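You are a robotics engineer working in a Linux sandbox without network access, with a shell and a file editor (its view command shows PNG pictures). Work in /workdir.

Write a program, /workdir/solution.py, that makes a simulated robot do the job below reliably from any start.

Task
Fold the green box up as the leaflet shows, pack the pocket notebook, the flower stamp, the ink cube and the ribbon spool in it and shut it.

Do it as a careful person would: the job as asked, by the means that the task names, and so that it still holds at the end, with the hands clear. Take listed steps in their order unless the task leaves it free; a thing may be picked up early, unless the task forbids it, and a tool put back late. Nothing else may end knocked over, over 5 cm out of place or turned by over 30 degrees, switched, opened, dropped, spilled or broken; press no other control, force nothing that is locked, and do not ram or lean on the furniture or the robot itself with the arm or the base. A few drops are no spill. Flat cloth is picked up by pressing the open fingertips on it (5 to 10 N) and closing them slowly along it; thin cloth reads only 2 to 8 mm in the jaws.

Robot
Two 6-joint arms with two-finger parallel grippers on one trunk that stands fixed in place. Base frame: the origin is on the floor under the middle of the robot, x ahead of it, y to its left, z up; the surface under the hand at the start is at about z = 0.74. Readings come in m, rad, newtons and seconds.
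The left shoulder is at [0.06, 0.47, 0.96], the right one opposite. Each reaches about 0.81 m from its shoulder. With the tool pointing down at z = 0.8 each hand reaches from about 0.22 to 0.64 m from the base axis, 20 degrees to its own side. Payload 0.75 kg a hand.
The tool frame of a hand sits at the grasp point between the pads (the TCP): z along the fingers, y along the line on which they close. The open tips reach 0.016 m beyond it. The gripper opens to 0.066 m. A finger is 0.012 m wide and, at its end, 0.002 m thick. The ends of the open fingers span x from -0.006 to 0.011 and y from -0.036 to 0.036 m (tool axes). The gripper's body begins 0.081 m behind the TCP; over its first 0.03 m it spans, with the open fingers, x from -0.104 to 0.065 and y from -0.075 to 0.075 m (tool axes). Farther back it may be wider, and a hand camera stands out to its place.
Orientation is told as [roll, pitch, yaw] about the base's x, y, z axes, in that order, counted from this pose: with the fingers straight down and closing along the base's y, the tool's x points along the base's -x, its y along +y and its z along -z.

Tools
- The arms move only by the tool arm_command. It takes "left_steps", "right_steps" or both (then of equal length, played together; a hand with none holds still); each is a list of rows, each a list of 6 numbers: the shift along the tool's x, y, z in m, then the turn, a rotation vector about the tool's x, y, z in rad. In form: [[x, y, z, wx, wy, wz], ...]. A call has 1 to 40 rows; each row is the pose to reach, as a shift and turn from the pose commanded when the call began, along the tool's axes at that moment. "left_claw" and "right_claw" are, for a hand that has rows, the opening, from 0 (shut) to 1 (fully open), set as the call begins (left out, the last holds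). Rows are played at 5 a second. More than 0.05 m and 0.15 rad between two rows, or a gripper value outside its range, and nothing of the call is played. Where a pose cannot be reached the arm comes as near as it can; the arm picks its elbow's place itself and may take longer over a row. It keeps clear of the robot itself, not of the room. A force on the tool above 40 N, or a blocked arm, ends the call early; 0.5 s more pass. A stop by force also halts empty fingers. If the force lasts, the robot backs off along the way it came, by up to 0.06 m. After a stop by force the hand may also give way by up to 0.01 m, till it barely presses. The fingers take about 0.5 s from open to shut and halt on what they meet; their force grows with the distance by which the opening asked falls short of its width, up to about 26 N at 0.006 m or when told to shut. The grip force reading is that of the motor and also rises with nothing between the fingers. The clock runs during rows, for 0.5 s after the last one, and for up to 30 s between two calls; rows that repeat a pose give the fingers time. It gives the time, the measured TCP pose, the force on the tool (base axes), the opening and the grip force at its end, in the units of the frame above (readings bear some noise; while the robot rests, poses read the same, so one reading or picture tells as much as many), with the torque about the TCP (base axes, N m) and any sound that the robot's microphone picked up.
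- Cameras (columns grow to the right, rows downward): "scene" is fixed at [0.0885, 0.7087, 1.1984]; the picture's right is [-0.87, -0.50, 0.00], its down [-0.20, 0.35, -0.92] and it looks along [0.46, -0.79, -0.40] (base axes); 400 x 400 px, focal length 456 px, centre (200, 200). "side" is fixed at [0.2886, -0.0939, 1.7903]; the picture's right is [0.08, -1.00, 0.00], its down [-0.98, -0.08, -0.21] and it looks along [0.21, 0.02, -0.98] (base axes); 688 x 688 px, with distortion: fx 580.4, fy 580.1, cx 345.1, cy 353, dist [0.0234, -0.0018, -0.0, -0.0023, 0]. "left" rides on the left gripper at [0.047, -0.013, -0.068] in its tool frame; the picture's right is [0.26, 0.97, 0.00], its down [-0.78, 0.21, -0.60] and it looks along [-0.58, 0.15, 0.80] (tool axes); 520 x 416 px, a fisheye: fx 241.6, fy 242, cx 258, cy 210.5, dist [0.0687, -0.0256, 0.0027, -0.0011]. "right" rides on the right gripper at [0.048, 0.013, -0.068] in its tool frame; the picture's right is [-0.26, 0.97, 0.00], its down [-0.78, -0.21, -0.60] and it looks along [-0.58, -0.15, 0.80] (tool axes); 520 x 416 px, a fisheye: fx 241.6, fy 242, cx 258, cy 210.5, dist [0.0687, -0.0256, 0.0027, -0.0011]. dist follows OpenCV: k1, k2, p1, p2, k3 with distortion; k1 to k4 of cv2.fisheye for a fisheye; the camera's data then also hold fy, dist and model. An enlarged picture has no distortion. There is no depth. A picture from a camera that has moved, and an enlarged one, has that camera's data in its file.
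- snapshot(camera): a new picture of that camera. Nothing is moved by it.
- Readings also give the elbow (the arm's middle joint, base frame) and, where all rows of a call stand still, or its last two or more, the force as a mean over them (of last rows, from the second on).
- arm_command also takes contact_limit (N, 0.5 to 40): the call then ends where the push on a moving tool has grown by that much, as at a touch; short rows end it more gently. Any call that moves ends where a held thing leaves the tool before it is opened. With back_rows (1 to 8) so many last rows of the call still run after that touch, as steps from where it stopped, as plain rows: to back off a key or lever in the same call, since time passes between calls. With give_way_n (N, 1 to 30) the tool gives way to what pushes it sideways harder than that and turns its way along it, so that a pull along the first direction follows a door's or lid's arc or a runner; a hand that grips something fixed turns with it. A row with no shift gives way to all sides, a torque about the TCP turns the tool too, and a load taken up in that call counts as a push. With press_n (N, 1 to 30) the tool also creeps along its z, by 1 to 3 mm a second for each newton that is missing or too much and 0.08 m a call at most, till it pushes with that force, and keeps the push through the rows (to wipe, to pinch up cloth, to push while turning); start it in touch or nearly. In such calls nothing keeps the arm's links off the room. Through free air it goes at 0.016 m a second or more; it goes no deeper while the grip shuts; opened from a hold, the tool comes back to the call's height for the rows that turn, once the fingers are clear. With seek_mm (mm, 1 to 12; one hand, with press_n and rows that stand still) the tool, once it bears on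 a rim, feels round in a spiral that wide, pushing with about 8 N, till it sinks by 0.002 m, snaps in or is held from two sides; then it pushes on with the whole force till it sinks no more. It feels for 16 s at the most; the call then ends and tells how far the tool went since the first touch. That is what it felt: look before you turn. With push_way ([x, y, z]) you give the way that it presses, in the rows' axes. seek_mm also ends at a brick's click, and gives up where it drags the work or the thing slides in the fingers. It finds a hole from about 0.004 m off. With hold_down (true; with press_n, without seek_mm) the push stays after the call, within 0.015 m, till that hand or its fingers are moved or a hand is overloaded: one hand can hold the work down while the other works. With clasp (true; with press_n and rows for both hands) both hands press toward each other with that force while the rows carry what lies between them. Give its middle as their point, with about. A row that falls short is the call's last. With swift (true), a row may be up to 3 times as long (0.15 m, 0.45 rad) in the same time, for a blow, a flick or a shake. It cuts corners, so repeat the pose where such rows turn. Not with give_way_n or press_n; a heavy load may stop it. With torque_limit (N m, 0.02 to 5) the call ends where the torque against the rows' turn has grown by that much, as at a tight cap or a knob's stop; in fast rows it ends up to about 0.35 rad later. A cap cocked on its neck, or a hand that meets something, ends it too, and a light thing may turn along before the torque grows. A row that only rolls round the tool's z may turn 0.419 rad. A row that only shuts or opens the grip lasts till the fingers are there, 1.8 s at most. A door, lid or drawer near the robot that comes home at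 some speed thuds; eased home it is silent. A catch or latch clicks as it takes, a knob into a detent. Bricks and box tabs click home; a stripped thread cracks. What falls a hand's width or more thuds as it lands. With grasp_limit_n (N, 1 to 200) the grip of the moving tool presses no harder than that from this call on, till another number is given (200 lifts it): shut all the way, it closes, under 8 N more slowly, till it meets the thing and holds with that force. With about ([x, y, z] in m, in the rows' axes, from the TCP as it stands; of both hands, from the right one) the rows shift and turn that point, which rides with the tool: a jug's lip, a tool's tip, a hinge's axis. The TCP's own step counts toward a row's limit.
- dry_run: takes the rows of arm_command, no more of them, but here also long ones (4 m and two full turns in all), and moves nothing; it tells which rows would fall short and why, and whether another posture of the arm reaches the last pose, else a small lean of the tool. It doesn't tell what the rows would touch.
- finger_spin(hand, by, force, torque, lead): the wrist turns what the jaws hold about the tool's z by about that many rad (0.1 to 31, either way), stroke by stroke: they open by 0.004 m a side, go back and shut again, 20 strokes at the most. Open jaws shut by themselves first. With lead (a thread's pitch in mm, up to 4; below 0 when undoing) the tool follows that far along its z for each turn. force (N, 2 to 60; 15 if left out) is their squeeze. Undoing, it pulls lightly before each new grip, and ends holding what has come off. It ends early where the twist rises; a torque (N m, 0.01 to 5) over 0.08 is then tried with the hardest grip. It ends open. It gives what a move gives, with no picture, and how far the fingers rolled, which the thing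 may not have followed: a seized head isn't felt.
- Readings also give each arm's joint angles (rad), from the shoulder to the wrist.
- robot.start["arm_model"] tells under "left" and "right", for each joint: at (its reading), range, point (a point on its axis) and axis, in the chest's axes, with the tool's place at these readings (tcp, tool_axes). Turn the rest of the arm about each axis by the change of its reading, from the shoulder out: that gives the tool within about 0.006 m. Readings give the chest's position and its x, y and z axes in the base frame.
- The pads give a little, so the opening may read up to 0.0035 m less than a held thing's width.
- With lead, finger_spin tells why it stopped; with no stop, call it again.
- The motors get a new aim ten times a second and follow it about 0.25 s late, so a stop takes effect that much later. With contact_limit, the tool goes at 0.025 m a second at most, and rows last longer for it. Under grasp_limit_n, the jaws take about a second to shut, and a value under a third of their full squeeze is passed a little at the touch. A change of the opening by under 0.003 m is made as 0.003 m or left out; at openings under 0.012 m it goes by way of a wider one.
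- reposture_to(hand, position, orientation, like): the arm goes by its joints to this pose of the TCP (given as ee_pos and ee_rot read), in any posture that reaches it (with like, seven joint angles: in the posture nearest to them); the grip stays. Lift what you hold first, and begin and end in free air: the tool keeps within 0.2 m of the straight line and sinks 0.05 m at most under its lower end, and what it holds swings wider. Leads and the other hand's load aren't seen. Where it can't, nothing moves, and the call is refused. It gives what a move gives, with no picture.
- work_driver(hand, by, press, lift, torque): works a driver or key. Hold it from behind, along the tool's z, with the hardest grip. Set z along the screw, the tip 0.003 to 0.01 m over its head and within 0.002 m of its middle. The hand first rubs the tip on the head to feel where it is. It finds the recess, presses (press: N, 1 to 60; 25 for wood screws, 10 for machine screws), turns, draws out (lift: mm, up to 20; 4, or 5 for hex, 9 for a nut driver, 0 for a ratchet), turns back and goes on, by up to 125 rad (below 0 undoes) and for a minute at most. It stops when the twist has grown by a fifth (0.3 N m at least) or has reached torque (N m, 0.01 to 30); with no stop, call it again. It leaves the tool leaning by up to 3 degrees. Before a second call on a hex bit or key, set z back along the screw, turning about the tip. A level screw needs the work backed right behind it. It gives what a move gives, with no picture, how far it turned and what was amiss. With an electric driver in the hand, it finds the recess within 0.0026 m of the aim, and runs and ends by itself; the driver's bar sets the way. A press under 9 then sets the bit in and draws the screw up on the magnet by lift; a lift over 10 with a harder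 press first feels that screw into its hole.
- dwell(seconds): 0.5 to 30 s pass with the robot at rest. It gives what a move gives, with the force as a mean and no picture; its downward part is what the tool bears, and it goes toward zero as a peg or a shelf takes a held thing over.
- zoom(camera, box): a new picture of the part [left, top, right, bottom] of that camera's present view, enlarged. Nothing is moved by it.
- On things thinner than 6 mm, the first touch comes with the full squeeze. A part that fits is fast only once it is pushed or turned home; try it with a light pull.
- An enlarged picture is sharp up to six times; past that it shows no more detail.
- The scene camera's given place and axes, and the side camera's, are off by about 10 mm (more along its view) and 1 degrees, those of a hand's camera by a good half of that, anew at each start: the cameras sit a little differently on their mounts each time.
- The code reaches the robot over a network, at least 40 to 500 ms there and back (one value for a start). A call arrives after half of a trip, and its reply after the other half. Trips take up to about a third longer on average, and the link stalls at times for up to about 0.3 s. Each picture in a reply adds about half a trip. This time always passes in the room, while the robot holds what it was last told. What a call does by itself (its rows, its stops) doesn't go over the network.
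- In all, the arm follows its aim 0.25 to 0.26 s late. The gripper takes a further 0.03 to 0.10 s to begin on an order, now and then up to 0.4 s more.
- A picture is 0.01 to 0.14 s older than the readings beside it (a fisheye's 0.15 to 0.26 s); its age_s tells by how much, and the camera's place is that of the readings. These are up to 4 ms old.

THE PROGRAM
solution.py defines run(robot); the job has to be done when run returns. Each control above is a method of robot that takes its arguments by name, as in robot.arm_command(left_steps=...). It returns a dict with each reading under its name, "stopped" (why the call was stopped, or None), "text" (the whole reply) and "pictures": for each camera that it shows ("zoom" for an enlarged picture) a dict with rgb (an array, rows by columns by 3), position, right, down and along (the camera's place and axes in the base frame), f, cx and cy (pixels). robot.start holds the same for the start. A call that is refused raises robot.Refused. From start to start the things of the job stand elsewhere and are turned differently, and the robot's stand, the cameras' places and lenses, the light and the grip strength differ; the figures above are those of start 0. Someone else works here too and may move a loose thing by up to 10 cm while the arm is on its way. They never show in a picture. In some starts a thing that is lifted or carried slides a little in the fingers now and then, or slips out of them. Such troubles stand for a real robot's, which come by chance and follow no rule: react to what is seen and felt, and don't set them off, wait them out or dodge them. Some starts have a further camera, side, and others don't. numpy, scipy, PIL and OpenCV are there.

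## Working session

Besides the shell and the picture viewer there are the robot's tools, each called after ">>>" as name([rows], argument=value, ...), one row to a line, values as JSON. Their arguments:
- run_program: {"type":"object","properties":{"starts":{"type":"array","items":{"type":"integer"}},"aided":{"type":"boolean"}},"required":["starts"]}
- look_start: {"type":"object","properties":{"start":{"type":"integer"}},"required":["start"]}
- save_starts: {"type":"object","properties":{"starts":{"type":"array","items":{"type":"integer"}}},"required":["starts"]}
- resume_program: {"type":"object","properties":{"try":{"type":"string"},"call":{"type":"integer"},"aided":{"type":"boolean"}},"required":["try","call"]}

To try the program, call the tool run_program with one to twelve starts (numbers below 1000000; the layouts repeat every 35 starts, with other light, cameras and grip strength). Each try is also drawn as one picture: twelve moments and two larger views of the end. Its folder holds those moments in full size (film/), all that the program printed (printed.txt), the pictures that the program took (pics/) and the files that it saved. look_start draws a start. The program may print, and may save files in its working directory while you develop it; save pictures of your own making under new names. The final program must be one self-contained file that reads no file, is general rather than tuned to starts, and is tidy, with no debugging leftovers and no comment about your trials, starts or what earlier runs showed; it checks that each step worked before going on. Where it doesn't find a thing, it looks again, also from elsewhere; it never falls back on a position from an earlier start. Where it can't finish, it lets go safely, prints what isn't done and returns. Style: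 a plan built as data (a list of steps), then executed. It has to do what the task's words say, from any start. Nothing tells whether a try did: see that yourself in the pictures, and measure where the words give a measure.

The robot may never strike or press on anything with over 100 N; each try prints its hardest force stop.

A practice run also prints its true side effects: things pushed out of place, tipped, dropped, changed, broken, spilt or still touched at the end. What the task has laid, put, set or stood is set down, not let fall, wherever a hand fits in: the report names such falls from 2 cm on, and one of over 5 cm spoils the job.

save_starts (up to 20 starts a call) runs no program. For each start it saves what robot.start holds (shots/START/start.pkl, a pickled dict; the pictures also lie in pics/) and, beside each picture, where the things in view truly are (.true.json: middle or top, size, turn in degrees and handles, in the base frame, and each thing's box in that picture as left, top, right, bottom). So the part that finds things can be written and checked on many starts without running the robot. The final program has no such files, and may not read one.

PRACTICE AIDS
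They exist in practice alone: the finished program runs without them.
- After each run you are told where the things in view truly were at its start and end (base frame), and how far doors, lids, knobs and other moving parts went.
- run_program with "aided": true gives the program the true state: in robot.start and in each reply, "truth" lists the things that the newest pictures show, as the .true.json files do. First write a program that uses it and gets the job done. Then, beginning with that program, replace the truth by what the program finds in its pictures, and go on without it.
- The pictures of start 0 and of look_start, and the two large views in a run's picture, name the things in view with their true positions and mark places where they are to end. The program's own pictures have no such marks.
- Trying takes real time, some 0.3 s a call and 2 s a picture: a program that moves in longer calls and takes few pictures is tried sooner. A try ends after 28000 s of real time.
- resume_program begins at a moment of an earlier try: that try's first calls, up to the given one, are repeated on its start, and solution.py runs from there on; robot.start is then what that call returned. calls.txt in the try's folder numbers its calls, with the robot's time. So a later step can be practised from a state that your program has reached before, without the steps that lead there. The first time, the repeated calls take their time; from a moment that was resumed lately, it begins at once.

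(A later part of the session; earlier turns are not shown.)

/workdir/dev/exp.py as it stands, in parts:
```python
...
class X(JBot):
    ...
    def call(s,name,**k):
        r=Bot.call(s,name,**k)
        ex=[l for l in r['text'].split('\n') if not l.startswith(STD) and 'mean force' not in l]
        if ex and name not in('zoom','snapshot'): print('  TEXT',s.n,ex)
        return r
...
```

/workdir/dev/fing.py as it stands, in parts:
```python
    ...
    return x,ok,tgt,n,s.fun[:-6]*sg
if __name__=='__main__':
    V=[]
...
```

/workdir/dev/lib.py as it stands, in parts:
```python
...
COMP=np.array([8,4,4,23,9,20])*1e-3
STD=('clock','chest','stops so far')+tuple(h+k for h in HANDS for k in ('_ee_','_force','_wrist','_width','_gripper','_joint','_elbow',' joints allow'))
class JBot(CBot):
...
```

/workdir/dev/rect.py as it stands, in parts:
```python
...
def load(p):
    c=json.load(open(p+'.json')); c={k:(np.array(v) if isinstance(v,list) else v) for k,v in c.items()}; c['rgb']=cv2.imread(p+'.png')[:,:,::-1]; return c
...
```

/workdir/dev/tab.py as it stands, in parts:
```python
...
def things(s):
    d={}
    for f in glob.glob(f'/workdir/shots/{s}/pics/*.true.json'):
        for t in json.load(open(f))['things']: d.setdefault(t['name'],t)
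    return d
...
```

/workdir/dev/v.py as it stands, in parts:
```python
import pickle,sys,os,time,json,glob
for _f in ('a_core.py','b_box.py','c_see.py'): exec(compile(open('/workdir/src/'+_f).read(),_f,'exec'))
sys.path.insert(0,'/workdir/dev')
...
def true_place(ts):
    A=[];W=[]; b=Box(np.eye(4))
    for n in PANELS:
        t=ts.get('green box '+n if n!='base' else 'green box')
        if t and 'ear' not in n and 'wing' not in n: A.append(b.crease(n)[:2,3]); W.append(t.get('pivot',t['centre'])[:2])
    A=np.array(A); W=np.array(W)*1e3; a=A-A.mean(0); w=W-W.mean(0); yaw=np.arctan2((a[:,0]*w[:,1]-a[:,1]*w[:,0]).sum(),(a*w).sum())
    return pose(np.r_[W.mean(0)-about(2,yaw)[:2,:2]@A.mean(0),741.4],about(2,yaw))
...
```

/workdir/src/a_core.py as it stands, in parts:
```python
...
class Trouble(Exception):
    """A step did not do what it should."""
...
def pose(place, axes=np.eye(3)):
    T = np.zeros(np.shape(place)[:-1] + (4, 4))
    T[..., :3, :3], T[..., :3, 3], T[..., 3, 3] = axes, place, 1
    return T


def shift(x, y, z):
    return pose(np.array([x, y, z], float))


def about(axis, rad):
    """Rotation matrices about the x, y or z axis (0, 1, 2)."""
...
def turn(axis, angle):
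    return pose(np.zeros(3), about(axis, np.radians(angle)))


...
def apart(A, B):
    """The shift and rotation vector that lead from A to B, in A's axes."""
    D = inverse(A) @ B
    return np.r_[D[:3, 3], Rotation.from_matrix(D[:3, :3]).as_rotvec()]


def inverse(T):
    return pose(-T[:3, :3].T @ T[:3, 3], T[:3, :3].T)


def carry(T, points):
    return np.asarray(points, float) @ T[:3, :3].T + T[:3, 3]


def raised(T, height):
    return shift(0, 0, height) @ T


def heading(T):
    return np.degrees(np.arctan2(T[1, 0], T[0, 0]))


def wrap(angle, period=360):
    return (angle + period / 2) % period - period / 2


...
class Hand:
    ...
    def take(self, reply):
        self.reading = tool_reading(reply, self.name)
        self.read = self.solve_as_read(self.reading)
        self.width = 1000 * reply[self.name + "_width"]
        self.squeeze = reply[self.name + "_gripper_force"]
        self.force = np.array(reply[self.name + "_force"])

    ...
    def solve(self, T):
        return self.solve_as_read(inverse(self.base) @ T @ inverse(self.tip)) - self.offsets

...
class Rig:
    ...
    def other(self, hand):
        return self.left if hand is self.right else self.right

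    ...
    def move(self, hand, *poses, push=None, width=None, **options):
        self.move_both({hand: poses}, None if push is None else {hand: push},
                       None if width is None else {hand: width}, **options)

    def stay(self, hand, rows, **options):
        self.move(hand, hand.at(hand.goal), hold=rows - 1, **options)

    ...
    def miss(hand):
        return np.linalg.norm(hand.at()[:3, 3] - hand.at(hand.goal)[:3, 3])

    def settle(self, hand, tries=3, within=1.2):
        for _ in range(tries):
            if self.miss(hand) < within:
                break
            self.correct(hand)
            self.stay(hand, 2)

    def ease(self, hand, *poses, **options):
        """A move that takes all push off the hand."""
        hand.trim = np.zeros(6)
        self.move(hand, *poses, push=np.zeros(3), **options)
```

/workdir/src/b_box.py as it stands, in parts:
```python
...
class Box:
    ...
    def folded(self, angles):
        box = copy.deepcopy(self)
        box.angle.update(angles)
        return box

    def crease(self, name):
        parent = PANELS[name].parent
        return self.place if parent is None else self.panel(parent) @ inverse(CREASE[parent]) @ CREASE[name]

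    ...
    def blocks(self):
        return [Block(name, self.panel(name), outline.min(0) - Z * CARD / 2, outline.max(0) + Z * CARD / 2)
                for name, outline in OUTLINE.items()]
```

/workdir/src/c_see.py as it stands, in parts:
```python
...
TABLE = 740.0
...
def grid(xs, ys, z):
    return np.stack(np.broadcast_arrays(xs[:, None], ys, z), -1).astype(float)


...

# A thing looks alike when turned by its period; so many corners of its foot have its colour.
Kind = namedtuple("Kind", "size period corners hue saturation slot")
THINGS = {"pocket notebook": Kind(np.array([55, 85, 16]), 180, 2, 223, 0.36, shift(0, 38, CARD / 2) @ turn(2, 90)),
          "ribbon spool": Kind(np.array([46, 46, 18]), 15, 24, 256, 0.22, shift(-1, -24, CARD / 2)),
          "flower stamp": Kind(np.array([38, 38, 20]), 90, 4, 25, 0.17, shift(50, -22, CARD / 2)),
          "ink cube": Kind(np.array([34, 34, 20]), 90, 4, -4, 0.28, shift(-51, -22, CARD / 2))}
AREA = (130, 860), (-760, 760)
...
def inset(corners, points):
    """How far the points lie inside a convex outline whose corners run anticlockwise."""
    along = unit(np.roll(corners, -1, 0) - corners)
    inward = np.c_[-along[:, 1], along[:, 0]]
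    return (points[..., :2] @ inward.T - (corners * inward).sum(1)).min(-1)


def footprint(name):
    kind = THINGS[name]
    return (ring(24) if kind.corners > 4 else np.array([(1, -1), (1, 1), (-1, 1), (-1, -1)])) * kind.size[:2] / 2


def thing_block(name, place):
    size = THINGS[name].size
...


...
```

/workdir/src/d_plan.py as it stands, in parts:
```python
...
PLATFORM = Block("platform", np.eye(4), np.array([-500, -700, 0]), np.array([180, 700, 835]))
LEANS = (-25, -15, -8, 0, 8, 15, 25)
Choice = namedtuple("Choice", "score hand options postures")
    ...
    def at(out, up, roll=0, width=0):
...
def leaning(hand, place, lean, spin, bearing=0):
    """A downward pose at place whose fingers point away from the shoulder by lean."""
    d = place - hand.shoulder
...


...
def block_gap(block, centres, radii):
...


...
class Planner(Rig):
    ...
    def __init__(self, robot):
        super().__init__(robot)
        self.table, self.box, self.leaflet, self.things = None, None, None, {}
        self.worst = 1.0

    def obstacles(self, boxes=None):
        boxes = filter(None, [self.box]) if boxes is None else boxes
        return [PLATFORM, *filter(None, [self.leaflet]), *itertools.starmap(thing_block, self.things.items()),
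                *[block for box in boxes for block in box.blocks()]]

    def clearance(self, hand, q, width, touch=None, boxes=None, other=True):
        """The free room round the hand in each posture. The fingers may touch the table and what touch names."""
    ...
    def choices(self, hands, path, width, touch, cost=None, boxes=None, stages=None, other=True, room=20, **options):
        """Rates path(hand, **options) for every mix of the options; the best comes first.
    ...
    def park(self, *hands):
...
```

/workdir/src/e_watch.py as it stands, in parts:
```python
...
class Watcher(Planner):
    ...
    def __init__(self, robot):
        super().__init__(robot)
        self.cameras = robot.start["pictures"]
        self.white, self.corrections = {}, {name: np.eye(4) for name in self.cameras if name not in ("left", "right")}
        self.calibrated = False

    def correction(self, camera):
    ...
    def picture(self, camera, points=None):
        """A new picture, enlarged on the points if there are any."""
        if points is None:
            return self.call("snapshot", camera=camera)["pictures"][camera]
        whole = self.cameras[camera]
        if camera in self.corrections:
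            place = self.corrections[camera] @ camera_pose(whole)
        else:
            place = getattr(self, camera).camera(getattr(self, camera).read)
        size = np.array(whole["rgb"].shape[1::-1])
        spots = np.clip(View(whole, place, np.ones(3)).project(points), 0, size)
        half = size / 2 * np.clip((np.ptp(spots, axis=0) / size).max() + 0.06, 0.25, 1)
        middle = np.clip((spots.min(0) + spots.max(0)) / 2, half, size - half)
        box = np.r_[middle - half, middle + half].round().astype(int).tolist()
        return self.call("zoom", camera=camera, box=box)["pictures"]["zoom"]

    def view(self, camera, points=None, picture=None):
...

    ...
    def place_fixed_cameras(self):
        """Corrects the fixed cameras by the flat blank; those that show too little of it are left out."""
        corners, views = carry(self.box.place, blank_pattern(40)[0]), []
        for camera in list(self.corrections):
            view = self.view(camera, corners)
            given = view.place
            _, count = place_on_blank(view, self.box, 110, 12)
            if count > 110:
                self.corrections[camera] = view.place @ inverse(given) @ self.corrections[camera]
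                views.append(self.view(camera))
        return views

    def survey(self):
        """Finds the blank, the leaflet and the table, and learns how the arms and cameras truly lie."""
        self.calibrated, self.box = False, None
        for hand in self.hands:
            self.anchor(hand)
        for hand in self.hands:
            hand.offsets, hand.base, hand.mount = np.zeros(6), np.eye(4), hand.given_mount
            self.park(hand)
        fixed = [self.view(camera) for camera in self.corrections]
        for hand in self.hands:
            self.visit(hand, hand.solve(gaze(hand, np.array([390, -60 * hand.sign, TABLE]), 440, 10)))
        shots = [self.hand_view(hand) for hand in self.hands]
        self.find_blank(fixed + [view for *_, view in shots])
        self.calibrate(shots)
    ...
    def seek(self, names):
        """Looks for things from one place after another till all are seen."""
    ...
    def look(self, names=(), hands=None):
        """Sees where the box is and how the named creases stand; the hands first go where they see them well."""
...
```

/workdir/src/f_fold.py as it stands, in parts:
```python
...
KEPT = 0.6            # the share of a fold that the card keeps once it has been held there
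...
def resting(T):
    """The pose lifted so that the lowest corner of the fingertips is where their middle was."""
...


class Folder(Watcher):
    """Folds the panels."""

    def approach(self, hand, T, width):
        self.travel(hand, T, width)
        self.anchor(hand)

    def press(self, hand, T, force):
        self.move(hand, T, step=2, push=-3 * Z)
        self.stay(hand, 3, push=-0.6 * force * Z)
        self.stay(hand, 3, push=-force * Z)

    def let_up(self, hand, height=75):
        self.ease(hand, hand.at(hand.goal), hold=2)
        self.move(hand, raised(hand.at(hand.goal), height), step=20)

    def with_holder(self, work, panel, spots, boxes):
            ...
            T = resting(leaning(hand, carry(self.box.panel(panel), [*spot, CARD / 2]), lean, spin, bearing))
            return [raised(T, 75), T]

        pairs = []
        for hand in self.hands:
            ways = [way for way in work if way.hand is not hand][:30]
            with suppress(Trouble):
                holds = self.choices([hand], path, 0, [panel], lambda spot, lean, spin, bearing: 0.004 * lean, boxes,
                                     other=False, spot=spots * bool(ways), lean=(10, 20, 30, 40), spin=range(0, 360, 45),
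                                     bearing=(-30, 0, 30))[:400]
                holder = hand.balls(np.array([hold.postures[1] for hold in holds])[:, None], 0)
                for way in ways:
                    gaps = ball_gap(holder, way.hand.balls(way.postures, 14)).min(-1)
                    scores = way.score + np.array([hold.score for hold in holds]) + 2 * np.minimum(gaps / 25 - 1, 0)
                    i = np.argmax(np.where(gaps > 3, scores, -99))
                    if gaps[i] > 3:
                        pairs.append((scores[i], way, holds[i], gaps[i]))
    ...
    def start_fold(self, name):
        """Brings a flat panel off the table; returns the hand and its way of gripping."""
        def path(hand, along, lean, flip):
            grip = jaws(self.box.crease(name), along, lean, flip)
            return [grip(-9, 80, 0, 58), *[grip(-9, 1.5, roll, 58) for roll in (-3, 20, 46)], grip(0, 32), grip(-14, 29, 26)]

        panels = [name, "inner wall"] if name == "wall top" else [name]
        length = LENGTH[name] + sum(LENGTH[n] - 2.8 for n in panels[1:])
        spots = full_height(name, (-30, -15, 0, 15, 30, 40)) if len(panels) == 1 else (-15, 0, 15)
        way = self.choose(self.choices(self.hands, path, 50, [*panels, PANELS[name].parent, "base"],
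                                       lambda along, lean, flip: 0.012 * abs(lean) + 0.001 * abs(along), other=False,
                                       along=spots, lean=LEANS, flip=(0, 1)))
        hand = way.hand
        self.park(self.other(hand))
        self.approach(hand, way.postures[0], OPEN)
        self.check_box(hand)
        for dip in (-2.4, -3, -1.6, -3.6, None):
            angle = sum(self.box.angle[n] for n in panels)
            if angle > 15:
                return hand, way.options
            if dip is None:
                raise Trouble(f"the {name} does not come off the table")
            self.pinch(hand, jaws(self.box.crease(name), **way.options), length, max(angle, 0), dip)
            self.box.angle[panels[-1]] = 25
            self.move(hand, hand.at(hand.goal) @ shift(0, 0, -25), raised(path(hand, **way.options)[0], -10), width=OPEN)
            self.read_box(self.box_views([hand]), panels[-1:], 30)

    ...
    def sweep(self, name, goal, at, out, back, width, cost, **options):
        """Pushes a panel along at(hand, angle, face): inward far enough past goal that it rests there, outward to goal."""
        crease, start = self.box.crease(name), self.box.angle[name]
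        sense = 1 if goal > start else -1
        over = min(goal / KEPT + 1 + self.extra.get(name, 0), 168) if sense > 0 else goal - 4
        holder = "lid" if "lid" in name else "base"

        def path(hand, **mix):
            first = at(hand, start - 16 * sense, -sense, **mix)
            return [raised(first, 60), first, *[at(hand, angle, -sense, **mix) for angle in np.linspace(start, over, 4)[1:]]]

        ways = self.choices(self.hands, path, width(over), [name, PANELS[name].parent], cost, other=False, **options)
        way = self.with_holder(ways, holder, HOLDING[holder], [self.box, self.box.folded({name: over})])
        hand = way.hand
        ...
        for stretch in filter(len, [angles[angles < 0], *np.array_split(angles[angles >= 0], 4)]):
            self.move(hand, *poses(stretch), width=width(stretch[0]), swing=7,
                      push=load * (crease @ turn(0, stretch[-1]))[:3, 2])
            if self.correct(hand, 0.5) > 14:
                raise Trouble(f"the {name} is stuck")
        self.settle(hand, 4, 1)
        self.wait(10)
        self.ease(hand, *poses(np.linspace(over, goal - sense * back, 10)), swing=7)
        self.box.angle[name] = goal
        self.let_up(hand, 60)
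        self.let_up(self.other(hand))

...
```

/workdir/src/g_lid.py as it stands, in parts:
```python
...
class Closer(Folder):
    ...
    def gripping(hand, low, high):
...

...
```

```bash
cd /workdir; git add -A src dev/*.py >/dev/null 2>&1; git commit -qm "state before packing" ; 
python3 - <<'E'
import re
def sub(f,a,b,n=1):
    s=open('/workdir/src/'+f).read(); assert s.count(a)>=1,(f,a); open('/workdir/src/'+f,'w').write(s.replace(a,b) if n==0 else s.replace(a,b,n))
sub('c_see.py','''223, 0.36, shift(0, 38, CARD / 2) @ turn(2, 90))''','''223, 0.36, shift(0, 37, CARD / 2) @ turn(2, 90))''')
sub('c_see.py','''shift(50, -22, CARD / 2)),''','''shift(50, -24, CARD / 2) @ turn(2, 90)),''')
sub('c_see.py','''shift(-51, -22, CARD / 2))}''','''shift(-51, -24, CARD / 2) @ turn(2, 90))}''')
sub('c_see.py','''shift(-1, -24, CARD / 2)),''','''shift(0, -26, CARD / 2)),''')
sub('c_see.py','''# A thing looks alike when turned by its period; so many corners of its foot have its colour.''','''# A thing looks alike when turned by its period; so many corners of its foot have its colour.
# Its slot is its place in the box, where the jaws hold it along the slot's x.''')
sub('d_plan.py','''        self.worst = 1.0
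''','''        self.worst, self.ignored = 1.0, set()
''')
sub('d_plan.py','''        return [PLATFORM, *filter(None, [self.leaflet]), *itertools.starmap(thing_block, self.things.items()),
                *[block for box in boxes for block in box.blocks()]]''','''        return [PLATFORM, *filter(None, [self.leaflet]), *[block for box in boxes for block in box.blocks()],
                *[thing_block(name, place) for name, place in self.things.items() if name not in self.ignored]]''')
sub('e_watch.py','''        self.white, self.corrections = {}, {name: np.eye(4) for name in self.cameras if name not in ("left", "right")}
        self.calibrated = False
''','''        self.white, self.corrections, self.calibrated = {}, {}, False
''')
sub('e_watch.py','''                views.append(self.view(camera))
        return views''','''                views.append(self.view(camera))
            else:
                del self.corrections[camera]
        return views''')
sub('e_watch.py','''        self.calibrated, self.box = False, None
''','''        self.calibrated, self.box = False, None
        self.corrections = {name: np.eye(4) for name in self.cameras if name not in ("left", "right")}
''')
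sub('f_fold.py','''    """Folds the panels."""

''','''    """Folds the panels."""

    def __init__(self, robot):
        super().__init__(robot)
        self.overfolds = {}

''')
sub('f_fold.py','''        over = min(goal / KEPT + 1 + self.extra.get(name, 0), 168) if sense > 0 else goal - 4
''','''        over = goal / KEPT + 1 if sense > 0 else goal - 4
        if name in self.overfolds and 0 < goal - start < 14:
            over = min(max(over, self.overfolds[name] + (goal - start) / KEPT), 168)
''')
sub('f_fold.py','''        self.box.angle[name] = goal
        self.let_up(hand, 60)''','''        self.box.angle[name], self.overfolds[name] = goal, over
        self.let_up(hand, 60)''')
sub('f_fold.py','''        for hand in self.hands:
            ways = [way for way in work if way.hand is not hand][:30]
            with suppress(Trouble):''','''        for hand in {self.other(way.hand) for way in work}:
            ways = [way for way in work if way.hand is not hand][:30]
            with suppress(Trouble):''')
sub('f_fold.py','spot=spots * bool(ways)','spot=spots')
sub('f_fold.py','''        hand = way.hand
        self.park(self.other(hand))
        self.approach(hand, way.postures[0], OPEN)''','''        hand = way.hand
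        if inset(self.table, carry(self.box.crease(name), [way.options["along"], length, 0])) < 12:
            raise Trouble(f"the {name} hangs over the table's edge")
        self.park(self.other(hand))
        self.approach(hand, way.postures[0], OPEN)''')
E
cat > src/h_pack.py <<'E'


# ---------------------------------------------------------------- moving things and the box

GRIP_HEIGHT = 6.0
INSIDE = np.array([(-77, -64), (77, -64), (77, 75), (-77, 75)], float)


def between(A, B, share, yaw):
    """Level poses on the straight way from A to B, turning by yaw."""
    share = np.asarray(share, float)
    return pose(A[:3, 3] + share[..., None] * (B - A)[:3, 3], about(2, np.radians(heading(A) + share * yaw)))


def outline(name, place):
    return carry(place, np.c_[footprint(name), np.zeros(len(footprint(name)))])


def hull_balls(name, places):
    """Small spheres on the faces of a thing in each of the places."""
    half = THINGS[name].size / 2 - 4
    points = grid(*[np.linspace(-half[i], half[i], int(half[i] / 8) + 2) for i in (0, 1)], 4).reshape(-1, 3)
    if THINGS[name].corners > 4:
        points[:, :2] *= np.minimum(1, half[0] / (np.hypot(*points[:, :2].T) + 1e-9))[:, None]
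    return points @ np.swapaxes(places[..., :3, :3], -1, -2) + places[..., None, :3, 3], np.full(len(points), 4.0)


class Packer(Closer):
    """Slides the box, and carries the things."""

    def in_box(self, name):
        return name in self.things and inset(INSIDE, outline(name, inverse(self.box.place) @ self.things[name])).min() > 0

    def gap_round(self, name, places, but=()):
        """The free room round a thing in each of the places."""
        balls = hull_balls(name, places)
        return np.min([block_gap(block, *balls) for block in self.obstacles() if block.name not in (name, *but)], 0)

    def grips(self, name, goals, release):
        """The ways to take a thing by its sides and to put it at one of the goals, opening by release there."""
        kind, place = THINGS[name], self.things[name]

        def path(hand, goal, side, lean, flip):
            grip = shift(0, 0, GRIP_HEIGHT) @ turn(2, 90) @ turn(1, lean) @ DOWN @ turn(2, 180 * flip)
            ends = place @ turn(2, side) @ grip, goals[goal] @ grip
            return [ends[0] @ shift(0, 0, -95), ends[0], ends[1], ends[1] @ shift(0, 0, -70)]

        ways = []
        for hand in self.hands:
            mixes = [dict(goal=goal, side=side, lean=lean, flip=flip) for goal in range(len(goals))
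                     for side in range(0, 360, kind.period) for lean in LEANS for flip in (0, 1)]
            q = hand.solve(np.array([path(hand, **mix) for mix in mixes]))
            margin = np.minimum(hand.margin(q[:, :2]), hand.margin(q[:, 2:]))
            for i in np.flatnonzero(margin > 0):
                ways.append(Choice(min(margin[i] / 0.2, 1) - 0.012 * abs(mixes[i]["lean"]) - 0.01 * mixes[i]["goal"]
                                   - 0.04 * np.abs(q[i, 1] - q[i, 2]).max(), hand, mixes[i], q[i]))
        found = []
        for way in sorted(ways, key=lambda way: -way.score)[:300]:
            rooms = [self.clearance(way.hand, q, min(kind.size[0] + more, OPEN), [name, "base"], None, False).min()
                     for q, more in ((way.postures[:2], 22), (way.postures[2:], release))]
            if min(rooms) > 0:
                found.append(way._replace(score=way.score + min(min(rooms) / 8 - 1, 0)))
            if found and max(other.score for other in found) >= way.score:
                break
        if not found:
            raise Trouble(f"no grip takes the {name} where it belongs")
        return sorted(found, key=lambda way: -way.score)

    def see_thing(self, hand, name):
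        """Looks at a thing from the hand; returns how far it lies from where it was expected."""
        known = self.things[name]
        area = [(known[i, 3] - 170, known[i, 3] + 170) for i in (0, 1)]
        if self.note_things([self.view(hand.name)], [name], area, 1.0):
            self.seek([name])
            return np.inf
        yaw = wrap(heading(self.things[name]) - heading(known), THINGS[name].period) * (THINGS[name].corners <= 4)
        self.things[name] = pose(self.things[name][:3, 3], known[:3, :3]) @ turn(2, yaw)
        return np.linalg.norm((self.things[name] - known)[:2, 3]) + abs(yaw)

    def carry_way(self, hand, name, grip, start, goal):
        """Level poses for a held thing from start to goal, as low over the table as they can be."""
        heights, found = np.array([14, 36, 62, 90, 125, 160, 195, 230]), []
        corners = [[carry(self.box.place, [side * x, y, 0]) for y in ys]
                   for side in (-1, 1) for x in (120, 165) for ys in ((0,), (120,), (300, 60))]
        for vias, extra in itertools.product([[]] + corners, (0, 360, -360)):
            stops = np.array([start[:3, 3], *vias, goal[:3, 3]])
            gone = np.r_[0, np.linalg.norm(np.diff(stops, axis=0), axis=1).cumsum()]
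            yaw = wrap(heading(goal) - heading(start)) + extra
            share = np.linspace(0, 1, int(max(gone[-1] / 20, abs(yaw) / 8)) + 3)
            level = between(start, goal, np.clip(share / 0.8, 0, 1), yaw)
            level[:, :2, 3] = np.stack([np.interp(share * gone[-1], gone, stops[:, i]) for i in (0, 1)], 1)
            if hand.margin(np.r_[[hand.goal], hand.solve(level @ grip)]) <= 0:
                continue
            poses = pose(heights[:, None] * Z)[:, None] @ level
            q = hand.solve(poses @ grip)
            free = ((self.gap_round(name, poses) > 8) & (hand.margin(q[..., None, :]) > 0)
                    & (self.clearance(hand, q, hand.width, []) > 6))
            free[:2, [0, -1]] |= free[2, [0, -1]]
            lifts = np.pad(free.argmax(0), 2, mode="edge")
            lifts = sliding_window_view(lifts, 5).max(1)
            if free[lifts, np.arange(len(level))].all():
                falls = heights[lifts] + 400 * (inset(self.table, level[:, :3, 3]) < 15)
                found.append((np.maximum(falls, 25).sum(), list(poses[lifts, np.arange(len(level))])))
        if not found:
            raise Trouble(f"no free way for the {name}")
        return min(found, key=lambda way: way[0])[1]

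    def set_down(self, hand, T, release):
        """Lowers the load till it rests, lets it go and draws the fingers back."""
        self.move(hand, T, step=3, push=-2 * Z, hold=2)
        hand.load = None
        self.ease(hand, T, width=min(hand.width + release + 1.5, OPEN), hold=3, grasp_limit_n=200)
        self.move(hand, T @ shift(0, 0, -70), step=8)

    def put(self, name, goals, release):
        """Takes a thing to one of the goals."""
        size = THINGS[name].size
        for _ in range(4):
            way = self.choose(self.grips(name, goals, release))
            hand, known = way.hand, self.things[name]
            self.park(self.other(hand))
            self.approach(hand, way.postures[0], OPEN)
            if self.see_thing(hand, name) < 12:
                break
        else:
            raise Trouble(f"the {name} keeps moving")
        start, goal = self.things[name] @ turn(2, way.options["side"]), goals[way.options["goal"]]
        grip = inverse(known @ turn(2, way.options["side"])) @ hand.at(way.postures[1])
        self.move(hand, start @ grip @ shift(0, 0, -size[2] - 4), width=min(size[0] + 22, OPEN), step=15)
        self.settle(hand)
        self.move(hand, start @ grip, step=4, hold=1)
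        if hand.at()[2, 3] - (start @ grip)[2, 3] > size[2] - GRIP_HEIGHT - 5:
            raise Trouble(f"a finger came down on the {name}")
        self.settle(hand, 2, 2)
        self.stay(hand, 6, width=0, grasp_limit_n=22)
        if not self.gripping(hand, size[0] - 6, size[0] + 4):
            raise Trouble(f"the jaws missed the {name}")
        hand.load = name
        del self.things[name]
        poses = self.carry_way(hand, name, grip, start, goal)
        self.move(hand, *[T @ grip for T in poses], step=20, swing=8)
        if not self.gripping(hand, size[0] - 6, size[0] + 6):
            raise Trouble(f"the {name} slipped out")
        self.settle(hand)
        self.move(hand, raised(goal @ grip, 8), step=8)
        self.settle(hand, 2)
        self.set_down(hand, goal @ grip, release)
        self.things[name] = goal
        self.see_thing(hand, name)

    def pack(self, name):
        slot = THINGS[name].slot
        goals = [self.box.place @ shift(-2 * slot[0, 3] * mirrored, 0, 0) @ slot for mirrored in range(1 + (slot[0, 3] != 0))]
        goals = [goal for goal in goals if self.gap_round(name, goal, ["base"]) > 2]
        if not goals:
            raise Trouble(f"the {name}'s place in the box is taken")
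        self.put(name, goals, 7)

    def put_aside(self, name):
        """Takes a thing out of the way, to the nearest free place at its side of the table."""
        place = self.things[name]
        spots = grid(np.arange(260, 520, 30), np.sign(place[1, 3]) * np.arange(470, 640, 30), TABLE).reshape(-1, 3)
        spots = spots[(inset(self.table, spots) > 60) & (self.gap_round(name, pose(spots)) > 50)]
        if not len(spots):
            raise Trouble(f"there is no room to put the {name} aside")
        spots = spots[np.argsort(np.linalg.norm(spots - place[:3, 3], axis=1))[:3]]
        self.put(name, [pose(spot) @ turn(2, yaw) for spot in spots for yaw in (0, 90)], 16)

    def drag(self, goal, spot):
        """Presses the open fingertips on the box and takes it along to the goal."""
        start = self.box.place
        places = between(start, goal, np.linspace(0, 1, 6), wrap(heading(goal) - heading(start)))

        def path(hand, lean, spin):
            poses = places @ shift(*spot, CARD / 2) @ turn(2, spin) @ resting(turn(1, lean) @ DOWN)
            return [raised(poses[0], 75), *poses, raised(poses[-1], 75)]

        way = self.choose(self.choices(self.hands, path, OPEN, list(PANELS), lambda lean, spin: 0.008 * abs(lean), other=False,
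                                       lean=(-35, *LEANS, 35), spin=range(0, 360, 30)))
        hand = way.hand
        above, down, *along, _ = path(hand, **way.options)
        self.park(self.other(hand))
        self.approach(hand, above, OPEN)
        self.move(hand, raised(down, 5), step=20)
        self.settle(hand, 2, 2)
        self.press(hand, down, 10)
        self.move(hand, *along, step=8, swing=3, hold=2)
        self.box.place = goal
        self.let_up(hand)
E
cat > src/i_run.py <<'E'


# ---------------------------------------------------------------- the plan

class Worker(Packer):
    pass
E
cat > dev/build.sh <<'E'
#!/bin/bash
cat /workdir/src/[a-z]_*.py > ${1:-/workdir/solution.py}
E
chmod +x dev/build.sh
cat > dev/h.py <<'E'
import pickle,sys,os,traceback,time,glob,json
for _f in sorted(glob.glob('/workdir/src/[a-z]_*.py')): exec(compile(open(_f).read(),os.path.basename(_f),'exec'))
np.set_printoptions(precision=1,suppress=True,linewidth=200)
def short(n): return n if n=='lid' else ''.join(w[0] for w in n.split())
def fmt(x):
    if isinstance(x,Choice): return f'{x.hand.name[0]} {x.score:.2f} '+','.join(f'{k[:2]}={v}' for k,v in x.options.items())
    if isinstance(x,float): return f'{x:.1f}'
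    return str(x)
def pl(T): return f'({T[0,3]:.0f},{T[1,3]:.0f},{heading(T):.1f})'
def truth_box(truth,box):
    ang={k.replace('green box ',''):t['now'] for k,t in truth.items() if 'now' in t}; b=truth.get('green box',{}); A=[];W=[]
    tb=box.folded(ang); tb.place=np.eye(4)
    if b: A.append([0,0,0.]); W.append(b['centre'])
    for n in ang:
        p=PANELS[n].parent
        while p in ang: p=PANELS[p].parent
        if p=='base' and 'ear' not in n and 'wing' not in n: A.append(tb.crease(n)[:3,3]); W.append(truth['green box '+n]['pivot'])
    place=None
    if len(A)>2:
        A=np.array(A)[:,:2]; W=np.array(W)[:,:2]*1e3; a=A-A.mean(0); w=W-W.mean(0); yaw=np.arctan2((a[:,0]*w[:,1]-a[:,1]*w[:,0]).sum(),(a*w).sum())
        place=pose(np.r_[W.mean(0)-about(2,yaw)[:2,:2]@A.mean(0),741.4],about(2,yaw))
    return ang,place
class Dev(Worker):
    n=0
    def __init__(s,robot,resume=None):
        s.t0=time.time()
        if resume:
            f=glob.glob(f'/workdir/runs/{resume[0]:03d}_start*/state_{resume[1]}.pkl')[0]
            vars(s).update(pickle.load(open(f,'rb'))); s.robot=robot; s.t0=time.time()
            s.cameras=pickle.load(open(os.path.dirname(f)+'/cams.pkl','rb')); pickle.dump(s.cameras,open('cams.pkl','wb'))
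            return
        super().__init__(robot); s.n=0; s.truth={}; s.fresh={}; s.clock=0; s.pics=0
        pickle.dump(s.cameras,open('cams.pkl','wb'))
    def keep(s):
        pickle.dump({k:v for k,v in vars(s).items() if k not in('robot','cameras')},open(f'state_{s.n}.pkl','wb'))
    def call(s,control,**k):
        s.n+=1; r=super().call(control,**k); s.clock=r.get('clock',s.clock)
        if control in('zoom','snapshot'): s.pics+=1
        else: s.fresh={}
        for t in (r.get('truth') or []): s.truth[t['name']]=t; s.fresh[t['name']]=t
        STD=('clock','chest','stops so far')+tuple(h+k for h in ('left','right') for k in ('_ee_','_force','_wrist','_width','_gripper','_joint','_elbow',' joints allow'))
        ex=[l for l in r['text'].split('\n') if not l.startswith(STD) and 'mean force' not in l]
        if ex and control not in('zoom','snapshot'): print('  TEXT',s.n,ex)
        return r
    def choose(s,c):
        print('  way',s.n,fmt(c[0])); return super().choose(c)
    def stamp(s): return f'[{s.n} p{s.pics} {s.clock:.0f}s real {time.time()-s.t0:.0f} cpu {time.process_time():.0f}]'
    def report(s,tag,names=()):
        ang,place=truth_box(s.fresh,s.box); e=''
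        if place is not None: d=apart(place,s.box.place); e=f'err({d[0]:.1f},{d[1]:.1f},{np.degrees(d[5]):.1f})'
        print(' ',tag,s.n,pl(s.box.place),e,' '.join(f'{short(k)}={v:.0f}'+(f'/{ang[k]:.0f}' if k in ang else '') for k,v in s.box.angle.items() if k in names or abs(v-ang.get(k,v))>2.5))
    def read_box(s,views,names,*a):
        small=[{k:(v if k!='rgb' else (v*1.).astype(np.float16)) for k,v in vars(w).items() if k in('place','model','dist','focal','centre','rgb')} for w in views]
        pickle.dump((small,s.box.place,s.box.angle,list(names),a,truth_box(s.fresh,s.box)),open(f'look_{s.n}.pkl','wb'))
        try: super().read_box(views,names,*a)
        finally: s.report('look',names)
    def note_things(s,views,names,*a):
        m=super().note_things(views,names,*a); o=[]
        for n in names:
            if n in m: o.append(short(n)+' missing'); continue
            t=s.fresh.get(n) or s.truth.get(n); T=s.things[n]
            o.append(short(n)+pl(T)+(f' err({T[0,3]-1e3*t["centre"][0]:.1f},{T[1,3]-1e3*t["centre"][1]:.1f},{wrap(heading(T)-t["yaw"],THINGS[n].period):.0f})' if t else ''))
        print('  things',s.n,' '.join(o)); return m
    def where(s,hand,T=None,tag=''):
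        T=s.box.place if T is None else T; print(f'  {tag} {hand.name[0]} tip',(inverse(T)@hand.at())[:3,3],'miss',f'{s.miss(hand):.1f}','F',hand.force,f'w {hand.width:.1f} g {hand.squeeze}')
def trial(fn,resume=None):
    def run(robot):
        b=Dev(robot,resume)
        try: fn(b)
        except Exception: traceback.print_exc(limit=-4,file=sys.stdout)
        b.keep(); print('end',b.stamp())
    return run
E
cat > solution.py <<'E'
exec(open('/workdir/dev/h.py').read(),globals())
import sys; sys.modules.setdefault(__name__,sys.modules['__main__'])
def go(b):
    print(__name__)
    b.survey(); b.report('survey'); print(b.stamp(), b.table.min(0), b.table.max(0), pl(b.leaflet.frame), list(b.corrections))
    for h in b.hands: print(h.name,np.degrees(h.offsets))
run=trial(go)
E
python3 -c "exec(open('/workdir/dev/h.py').read())"
```

```text
bash: git: command not found
```

```bash
cd /workdir; cp -r src old/src2; cat > solution.py <<'E'
import sys; sys.path.insert(0,'/workdir/dev')
from h import *
def go(b):
    b.survey(); b.report('survey'); print(b.stamp(), b.table.min(0), b.table.max(0), pl(b.leaflet.frame), list(b.corrections))
    for h in b.hands: print(h.name,np.degrees(h.offsets))
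run=trial(go)
E
python3 solution.py
```

```text
(no output)
```

>>> run_program(starts=[0], aided=true)

```text
start 0: the program ran to its end; ended at 145 s after 78 calls; force stops 0; side effects: none; picture: runs/078_start0/film.png
truly, at the start (base frame, m): green box middle [0.487, -0.109, 0.741], turned -1.0 degrees; pocket notebook middle [0.627, 0.297, 0.748], turned -35.0 degrees; green box inside top [0.487, -0.107, 0.743], turned -1.0 degrees; flower stamp middle [0.43, 0.277, 0.75], turned 10.0 degrees; ink cube middle [0.37, -0.438, 0.75], turned -88.0 degrees; ribbon spool middle [0.558, -0.429, 0.749], turned -169.0 degrees; green box left front ear middle [0.376, -0.215, 0.741], turned to -0.0 degrees (shut 90.0, open 0.0); green box left side middle [0.377, -0.108, 0.741], turned to 0.0 degrees (shut 90.0, open 0.0); green box front wall middle [0.486, -0.214, 0.741], turned to -0.0 degrees (shut 90.0, open 0.0); green box wall top middle [0.486, -0.241, 0.741], turned to -0.0 degrees (shut 90.0, open 0.0); green box inner wall middle [0.485, -0.268, 0.741], turned to 0.0 degrees (shut 90.0, open 0.0); green box left lid wing middle [0.39, 0.101, 0.741], turned to 0.0 degrees (shut 90.0, open 0.0); green box left back ear middle [0.379, -0.003, 0.741], turned to 0.0 degrees (shut 90.0, open 0.0); green box back wall middle [0.489, -0.004, 0.741], turned to -0.0 degrees (shut 90.0, open 0.0); green box right front ear middle [0.596, -0.218, 0.741], turned to -0.0 degrees (shut 90.0, open 0.0); green box lid middle [0.49, 0.096, 0.741], turned to 0.0 degrees (shut 90.0, open 0.0)
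truly, at the end (base frame, m): green box middle [0.487, -0.109, 0.741], turned -1.0 degrees; pocket notebook middle [0.627, 0.297, 0.748], turned -35.0 degrees; green box inside top [0.487, -0.107, 0.743], turned -1.0 degrees; flower stamp middle [0.43, 0.277, 0.75], turned 10.0 degrees; ink cube middle [0.37, -0.438, 0.75], turned -88.0 degrees; ribbon spool middle [0.558, -0.429, 0.749], turned -169.0 degrees
truly, parts that move: green box left front ear turns from 90 (shut) to 0 (open) degrees: -0 at the start, -0 to -0 on the way, -0 at the end; green box left side turns from 90 (shut) to 0 (open) degrees: 0 at the start, 0 to 0 on the way, 0 at the end; green box front wall turns from 90 (shut) to 0 (open) degrees: -0 at the start, -0 to -0 on the way, -0 at the end; green box wall top turns from 90 (shut) to 0 (open) degrees: -0 at the start, -0 to -0 on the way, -0 at the end; green box inner wall turns from 90 (shut) to 0 (open) degrees: 0 at the start, 0 to 0 on the way, 0 at the end; green box left lid wing turns from 90 (shut) to 0 (open) degrees: 0 at the start, 0 to 0 on the way, 0 at the end; green box left back ear turns from 90 (shut) to 0 (open) degrees: 0 at the start, 0 to 0 on the way, 0 at the end; green box back wall turns from 90 (shut) to 0 (open) degrees: -0 at the start, -0 to -0 on the way, -0 at the end
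  things 78 pn(619,306,145.5) err(-8.2,9.2,0) rs(561,-422,112.5) err(3.1,7.4,-4) fs(423,284,-172.5) err(-7.2,7.1,-3) ic(374,-432,91.5) err(4.2,6.0,-0)
  survey 78 (486,-102,0.1)  
[78 p26 130s real 124 cpu 39] [ 295. -760.] [855. 630.] (716,-156,-3.0) ['scene', 'side']
left [ 0.6 -0.3 -0.2 -4.1  3.  -1.9]
right [ 1.4  0.4  0.  -1.9 -1.2 -3.5]
end [78 p26 130s real 124 cpu 39]
```

```bash
cd /workdir; cat > /tmp/a.py <<'E'
import sys; sys.path.insert(0,'/workdir/dev')
from h import *
S=pickle.load(open('runs/078_start0/state_78.pkl','rb')); cal=pickle.load(open('dev/cal0.pkl','rb'))
def mm(T): T=T.copy(); T[:3,3]*=1000; return T
B=mm(cal['B']); print(pl(B),B[2,3])
for h in S['hands']:
    o=copy.deepcopy(h); c=cal[h.name]; o.offsets=c['dq']; o.base=mm(c['base']); o.tip=mm(c['tool'])@pose(TIP)
    print(h.name,'base',apart(pose(h.shoulder),h.base@pose(h.shoulder))*[1,1,1,57,57,57],'mount',apart(h.given_mount,h.mount)*[1,1,1,57,57,57],'old off',np.degrees(o.offsets))
    for p in ((0,0),(-100,0),(80,0),(0,200),(0,-130)):
      out=[]
      for spin in (0,90,180):
        T=leaning(h,carry(S['box'].place,[*p,10]),15,spin); q=h.solve(T)
        if h.margin(q[None])>0: out.append((inverse(S['box'].place)@h.at(q))[:3,3]-(inverse(raised(B,-1.5))@o.at(q))[:3,3])
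      print(p,*out)
E
python3 /tmp/a.py; ls runs/078_start0 runs/078_start0/pics | head -50
```

```text
(487,-109,-0.8) 742.9
left base [ 0.4 -1.4 -1.9  0.4  0.2 -0. ] mount [ 1.2  2.9  6.6  0.3  0.1 -0.2] old off [ 1.2 -1.  -0.  -4.1  3.  -2.2]
(0, 0)
(-100, 0)
(80, 0)
(0, 200) [ 0.5 -0.4 -0.7] [ 0.2 -0.9 -0.6]
(0, -130)
right base [-0.3  1.4  0.  -0.  -0.3  0. ] mount [ 1.1  3.   0.7  0.2 -0.2  0.3] old off [ 0.6  0.3 -0.1 -1.8 -1.2 -3.5]
(0, 0) [-0.6 -0.9  0.3] [-0.3 -1.   0.4]
(-100, 0) [-0.7 -1.   0.5] [-0.4 -1.1  0.6]
(80, 0) [-0.5 -0.8  0.2] [-0.2 -1.   0.2]
(0, 200)
(0, -130) [-0.8 -0.8  0. ] [-0.5 -1.   0.1]
runs/078_start0:
calls.txt
cams.pkl
film
film.png
pics
printed.txt
solution.py
state_78.pkl

runs/078_start0/pics:
000_left.json
000_left.png
000_right.json
000_right.png
000_scene.json
000_scene.png
000_side.json
000_side.png
009_scene.json
009_scene.png
010_side.json
010_side.png
017_left.json
017_left.png
018_right.json
018_right.png
024_left.json
024_left.png
028_left.json
028_left.png
031_left.json
031_left.png
035_left.json
035_left.png
039_left.json
039_left.png
042_left.json
042_left.png
046_left.json
046_left.png
050_left.json
050_left.png
053_left.json
053_left.png
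060_right.json
060_right.png
063_right.json
063_right.png
067_right.json
```

```bash
cd /workdir; python3 - <<'E'
s=open('dev/h.py').read()
s=s.replace("if place is not None: d=apart(place,s.box.place);","if place is not None and tag=='survey': s.gauge=s.box.place@inverse(place)\n        if place is not None: d=apart(s.gauge@place,s.box.place);")
s=s.replace("    n=0\n","    n=0; gauge=np.eye(4)\n")
s=s.replace("t=s.fresh.get(n) or s.truth.get(n); T=s.things[n]","t=s.fresh.get(n) or s.truth.get(n); T=inverse(s.gauge)@s.things[n]")
open('dev/h.py','w').write(s)
import sys; sys.path.insert(0,'/workdir/dev')
from h import *
f='runs/078_start0/state_78.pkl'; S=pickle.load(open(f,'rb')); S['gauge']=S['box'].place@inverse(truth_box(S['truth'],S['box'])[1]); pickle.dump(S,open(f,'wb'))
E
cat > solution.py <<'E'
import sys; sys.path.insert(0,'/workdir/dev')
from h import *
def go(b):
    b.look()
    for d,yaw,spot in (((-30,10),0,(0,0)),((0,0),15,(0,0)),((0,0),-15,(-55,-50)),((0,0),-15,(0,205)),((0,0),15,(-110,0))):
        goal=shift(*d,0)@b.box.place@turn(2,yaw); print('goal',pl(goal),spot)
        try: b.drag(goal,spot); b.look()
        except Trouble as t: print(t)
run=trial(go,(78,78))
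E
```

```text
(no output)
```

>>> resume_program(try="078_start0", call=78, aided=true)

```text
start 0: the program ran to its end; ended at 303 s after 104 calls; force stops 0; side effects: none; picture: runs/079_start0/film.png
truly, at the start (base frame, m): green box middle [0.487, -0.109, 0.741], turned -1.0 degrees; pocket notebook middle [0.627, 0.297, 0.748], turned -35.0 degrees; green box inside top [0.487, -0.107, 0.743], turned -1.0 degrees; flower stamp middle [0.43, 0.277, 0.75], turned 10.0 degrees; ink cube middle [0.37, -0.438, 0.75], turned -88.0 degrees; ribbon spool middle [0.558, -0.429, 0.749], turned -169.0 degrees; green box left front ear middle [0.376, -0.215, 0.741], turned to -0.0 degrees (shut 90.0, open 0.0); green box left side middle [0.377, -0.108, 0.741], turned to 0.0 degrees (shut 90.0, open 0.0); green box front wall middle [0.486, -0.214, 0.741], turned to -0.0 degrees (shut 90.0, open 0.0); green box wall top middle [0.486, -0.241, 0.741], turned to -0.0 degrees (shut 90.0, open 0.0); green box inner wall middle [0.485, -0.268, 0.741], turned to 0.0 degrees (shut 90.0, open 0.0); green box left lid wing middle [0.39, 0.101, 0.741], turned to 0.0 degrees (shut 90.0, open 0.0); green box left back ear middle [0.379, -0.003, 0.741], turned to 0.0 degrees (shut 90.0, open 0.0); green box back wall middle [0.489, -0.004, 0.741], turned to -0.0 degrees (shut 90.0, open 0.0); green box right front ear middle [0.596, -0.218, 0.741], turned to -0.0 degrees (shut 90.0, open 0.0); green box lid middle [0.49, 0.096, 0.741], turned to 0.0 degrees (shut 90.0, open 0.0)
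truly, at the end (base frame, m): green box middle [0.489, -0.122, 0.741], turned -5.0 degrees; pocket notebook middle [0.627, 0.297, 0.748], turned -35.0 degrees; green box inside top [0.489, -0.121, 0.743], turned -5.0 degrees; flower stamp middle [0.43, 0.277, 0.75], turned 10.0 degrees; ink cube middle [0.37, -0.438, 0.75], turned -88.0 degrees; ribbon spool middle [0.558, -0.429, 0.749], turned -169.0 degrees; green box left front ear middle [0.37, -0.219, 0.742], turned to 0.1 degrees (shut 90.0, open 0.0); green box front wall middle [0.479, -0.227, 0.742], turned to 0.0 degrees (shut 90.0, open 0.0); green box left side middle [0.38, -0.112, 0.741], turned to -0.0 degrees (shut 90.0, open 0.0); green box wall top middle [0.477, -0.254, 0.742], turned to 0.0 degrees (shut 90.0, open 0.0); green box inner wall middle [0.474, -0.28, 0.742], turned to -0.0 degrees (shut 90.0, open 0.0); green box left back ear middle [0.39, -0.008, 0.742], turned to 0.2 degrees (shut 90.0, open 0.0); green box back wall middle [0.499, -0.017, 0.742], turned to 0.0 degrees (shut 90.0, open 0.0); green box left lid wing middle [0.409, 0.095, 0.742], turned to 0.2 degrees (shut 90.0, open 0.0); green box right front ear middle [0.589, -0.24, 0.742], turned to 0.0 degrees (shut 90.0, open 0.0); green box right side middle [0.599, -0.133, 0.742], turned to 0.2 degrees (shut 90.0, open 0.0)
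truly, parts that move: green box left front ear turns from 90 (shut) to 0 (open) degrees: -0 at the start, -0 to 0.1 on the way, 0.1 at the end; green box left side turns from 90 (shut) to 0 (open) degrees: 0 at the start, 0 to 0.2 on the way, -0 at the end; green box front wall turns from 90 (shut) to 0 (open) degrees: -0 at the start, -0 to -0 on the way, 0 at the end; green box wall top turns from 90 (shut) to 0 (open) degrees: -0 at the start, -0 to -0 on the way, 0 at the end; green box inner wall turns from 90 (shut) to 0 (open) degrees: 0 at the start, 0 to 0 on the way, -0 at the end; green box left lid wing turns from 90 (shut) to 0 (open) degrees: 0 at the start, 0 to 0.2 on the way, 0.2 at the end; green box left back ear turns from 90 (shut) to 0 (open) degrees: 0 at the start, 0 to 0.2 on the way, 0.2 at the end; green box back wall turns from 90 (shut) to 0 (open) degrees: -0 at the start, -0 to -0 on the way, 0 at the end
  look 86 (486,-102,0.1) err(-0.6,0.0,-0.1) 
goal (456,-92,0.1) (0, 0)
  way 86 r 1.00 le=0,sp=0
  look 105 (466,-100,-1.1) err(-0.3,-0.1,0.1) 
goal (466,-100,13.9) (0, 0)
  way 105 r 1.00 le=0,sp=0
  look 124 (466,-100,-0.9) err(-0.4,-0.2,0.1) 
goal (466,-100,-15.9) (-55, -50)
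  way 124 r 1.00 le=0,sp=0
  look 143 (470,-92,-1.7) err(0.0,-0.3,0.0) 
goal (470,-92,-16.7) (0, 205)
  way 143 l 0.94 le=-8,sp=0
  look 163 (488,-101,-7.5) err(-0.2,-0.2,0.1) 
goal (488,-101,7.5) (-110, 0)
  way 163 r 1.00 le=0,sp=0
  look 182 (488,-115,-4.6) err(-0.2,-0.4,-0.0) 
end [182 p50 302s real 112 cpu 12]
```

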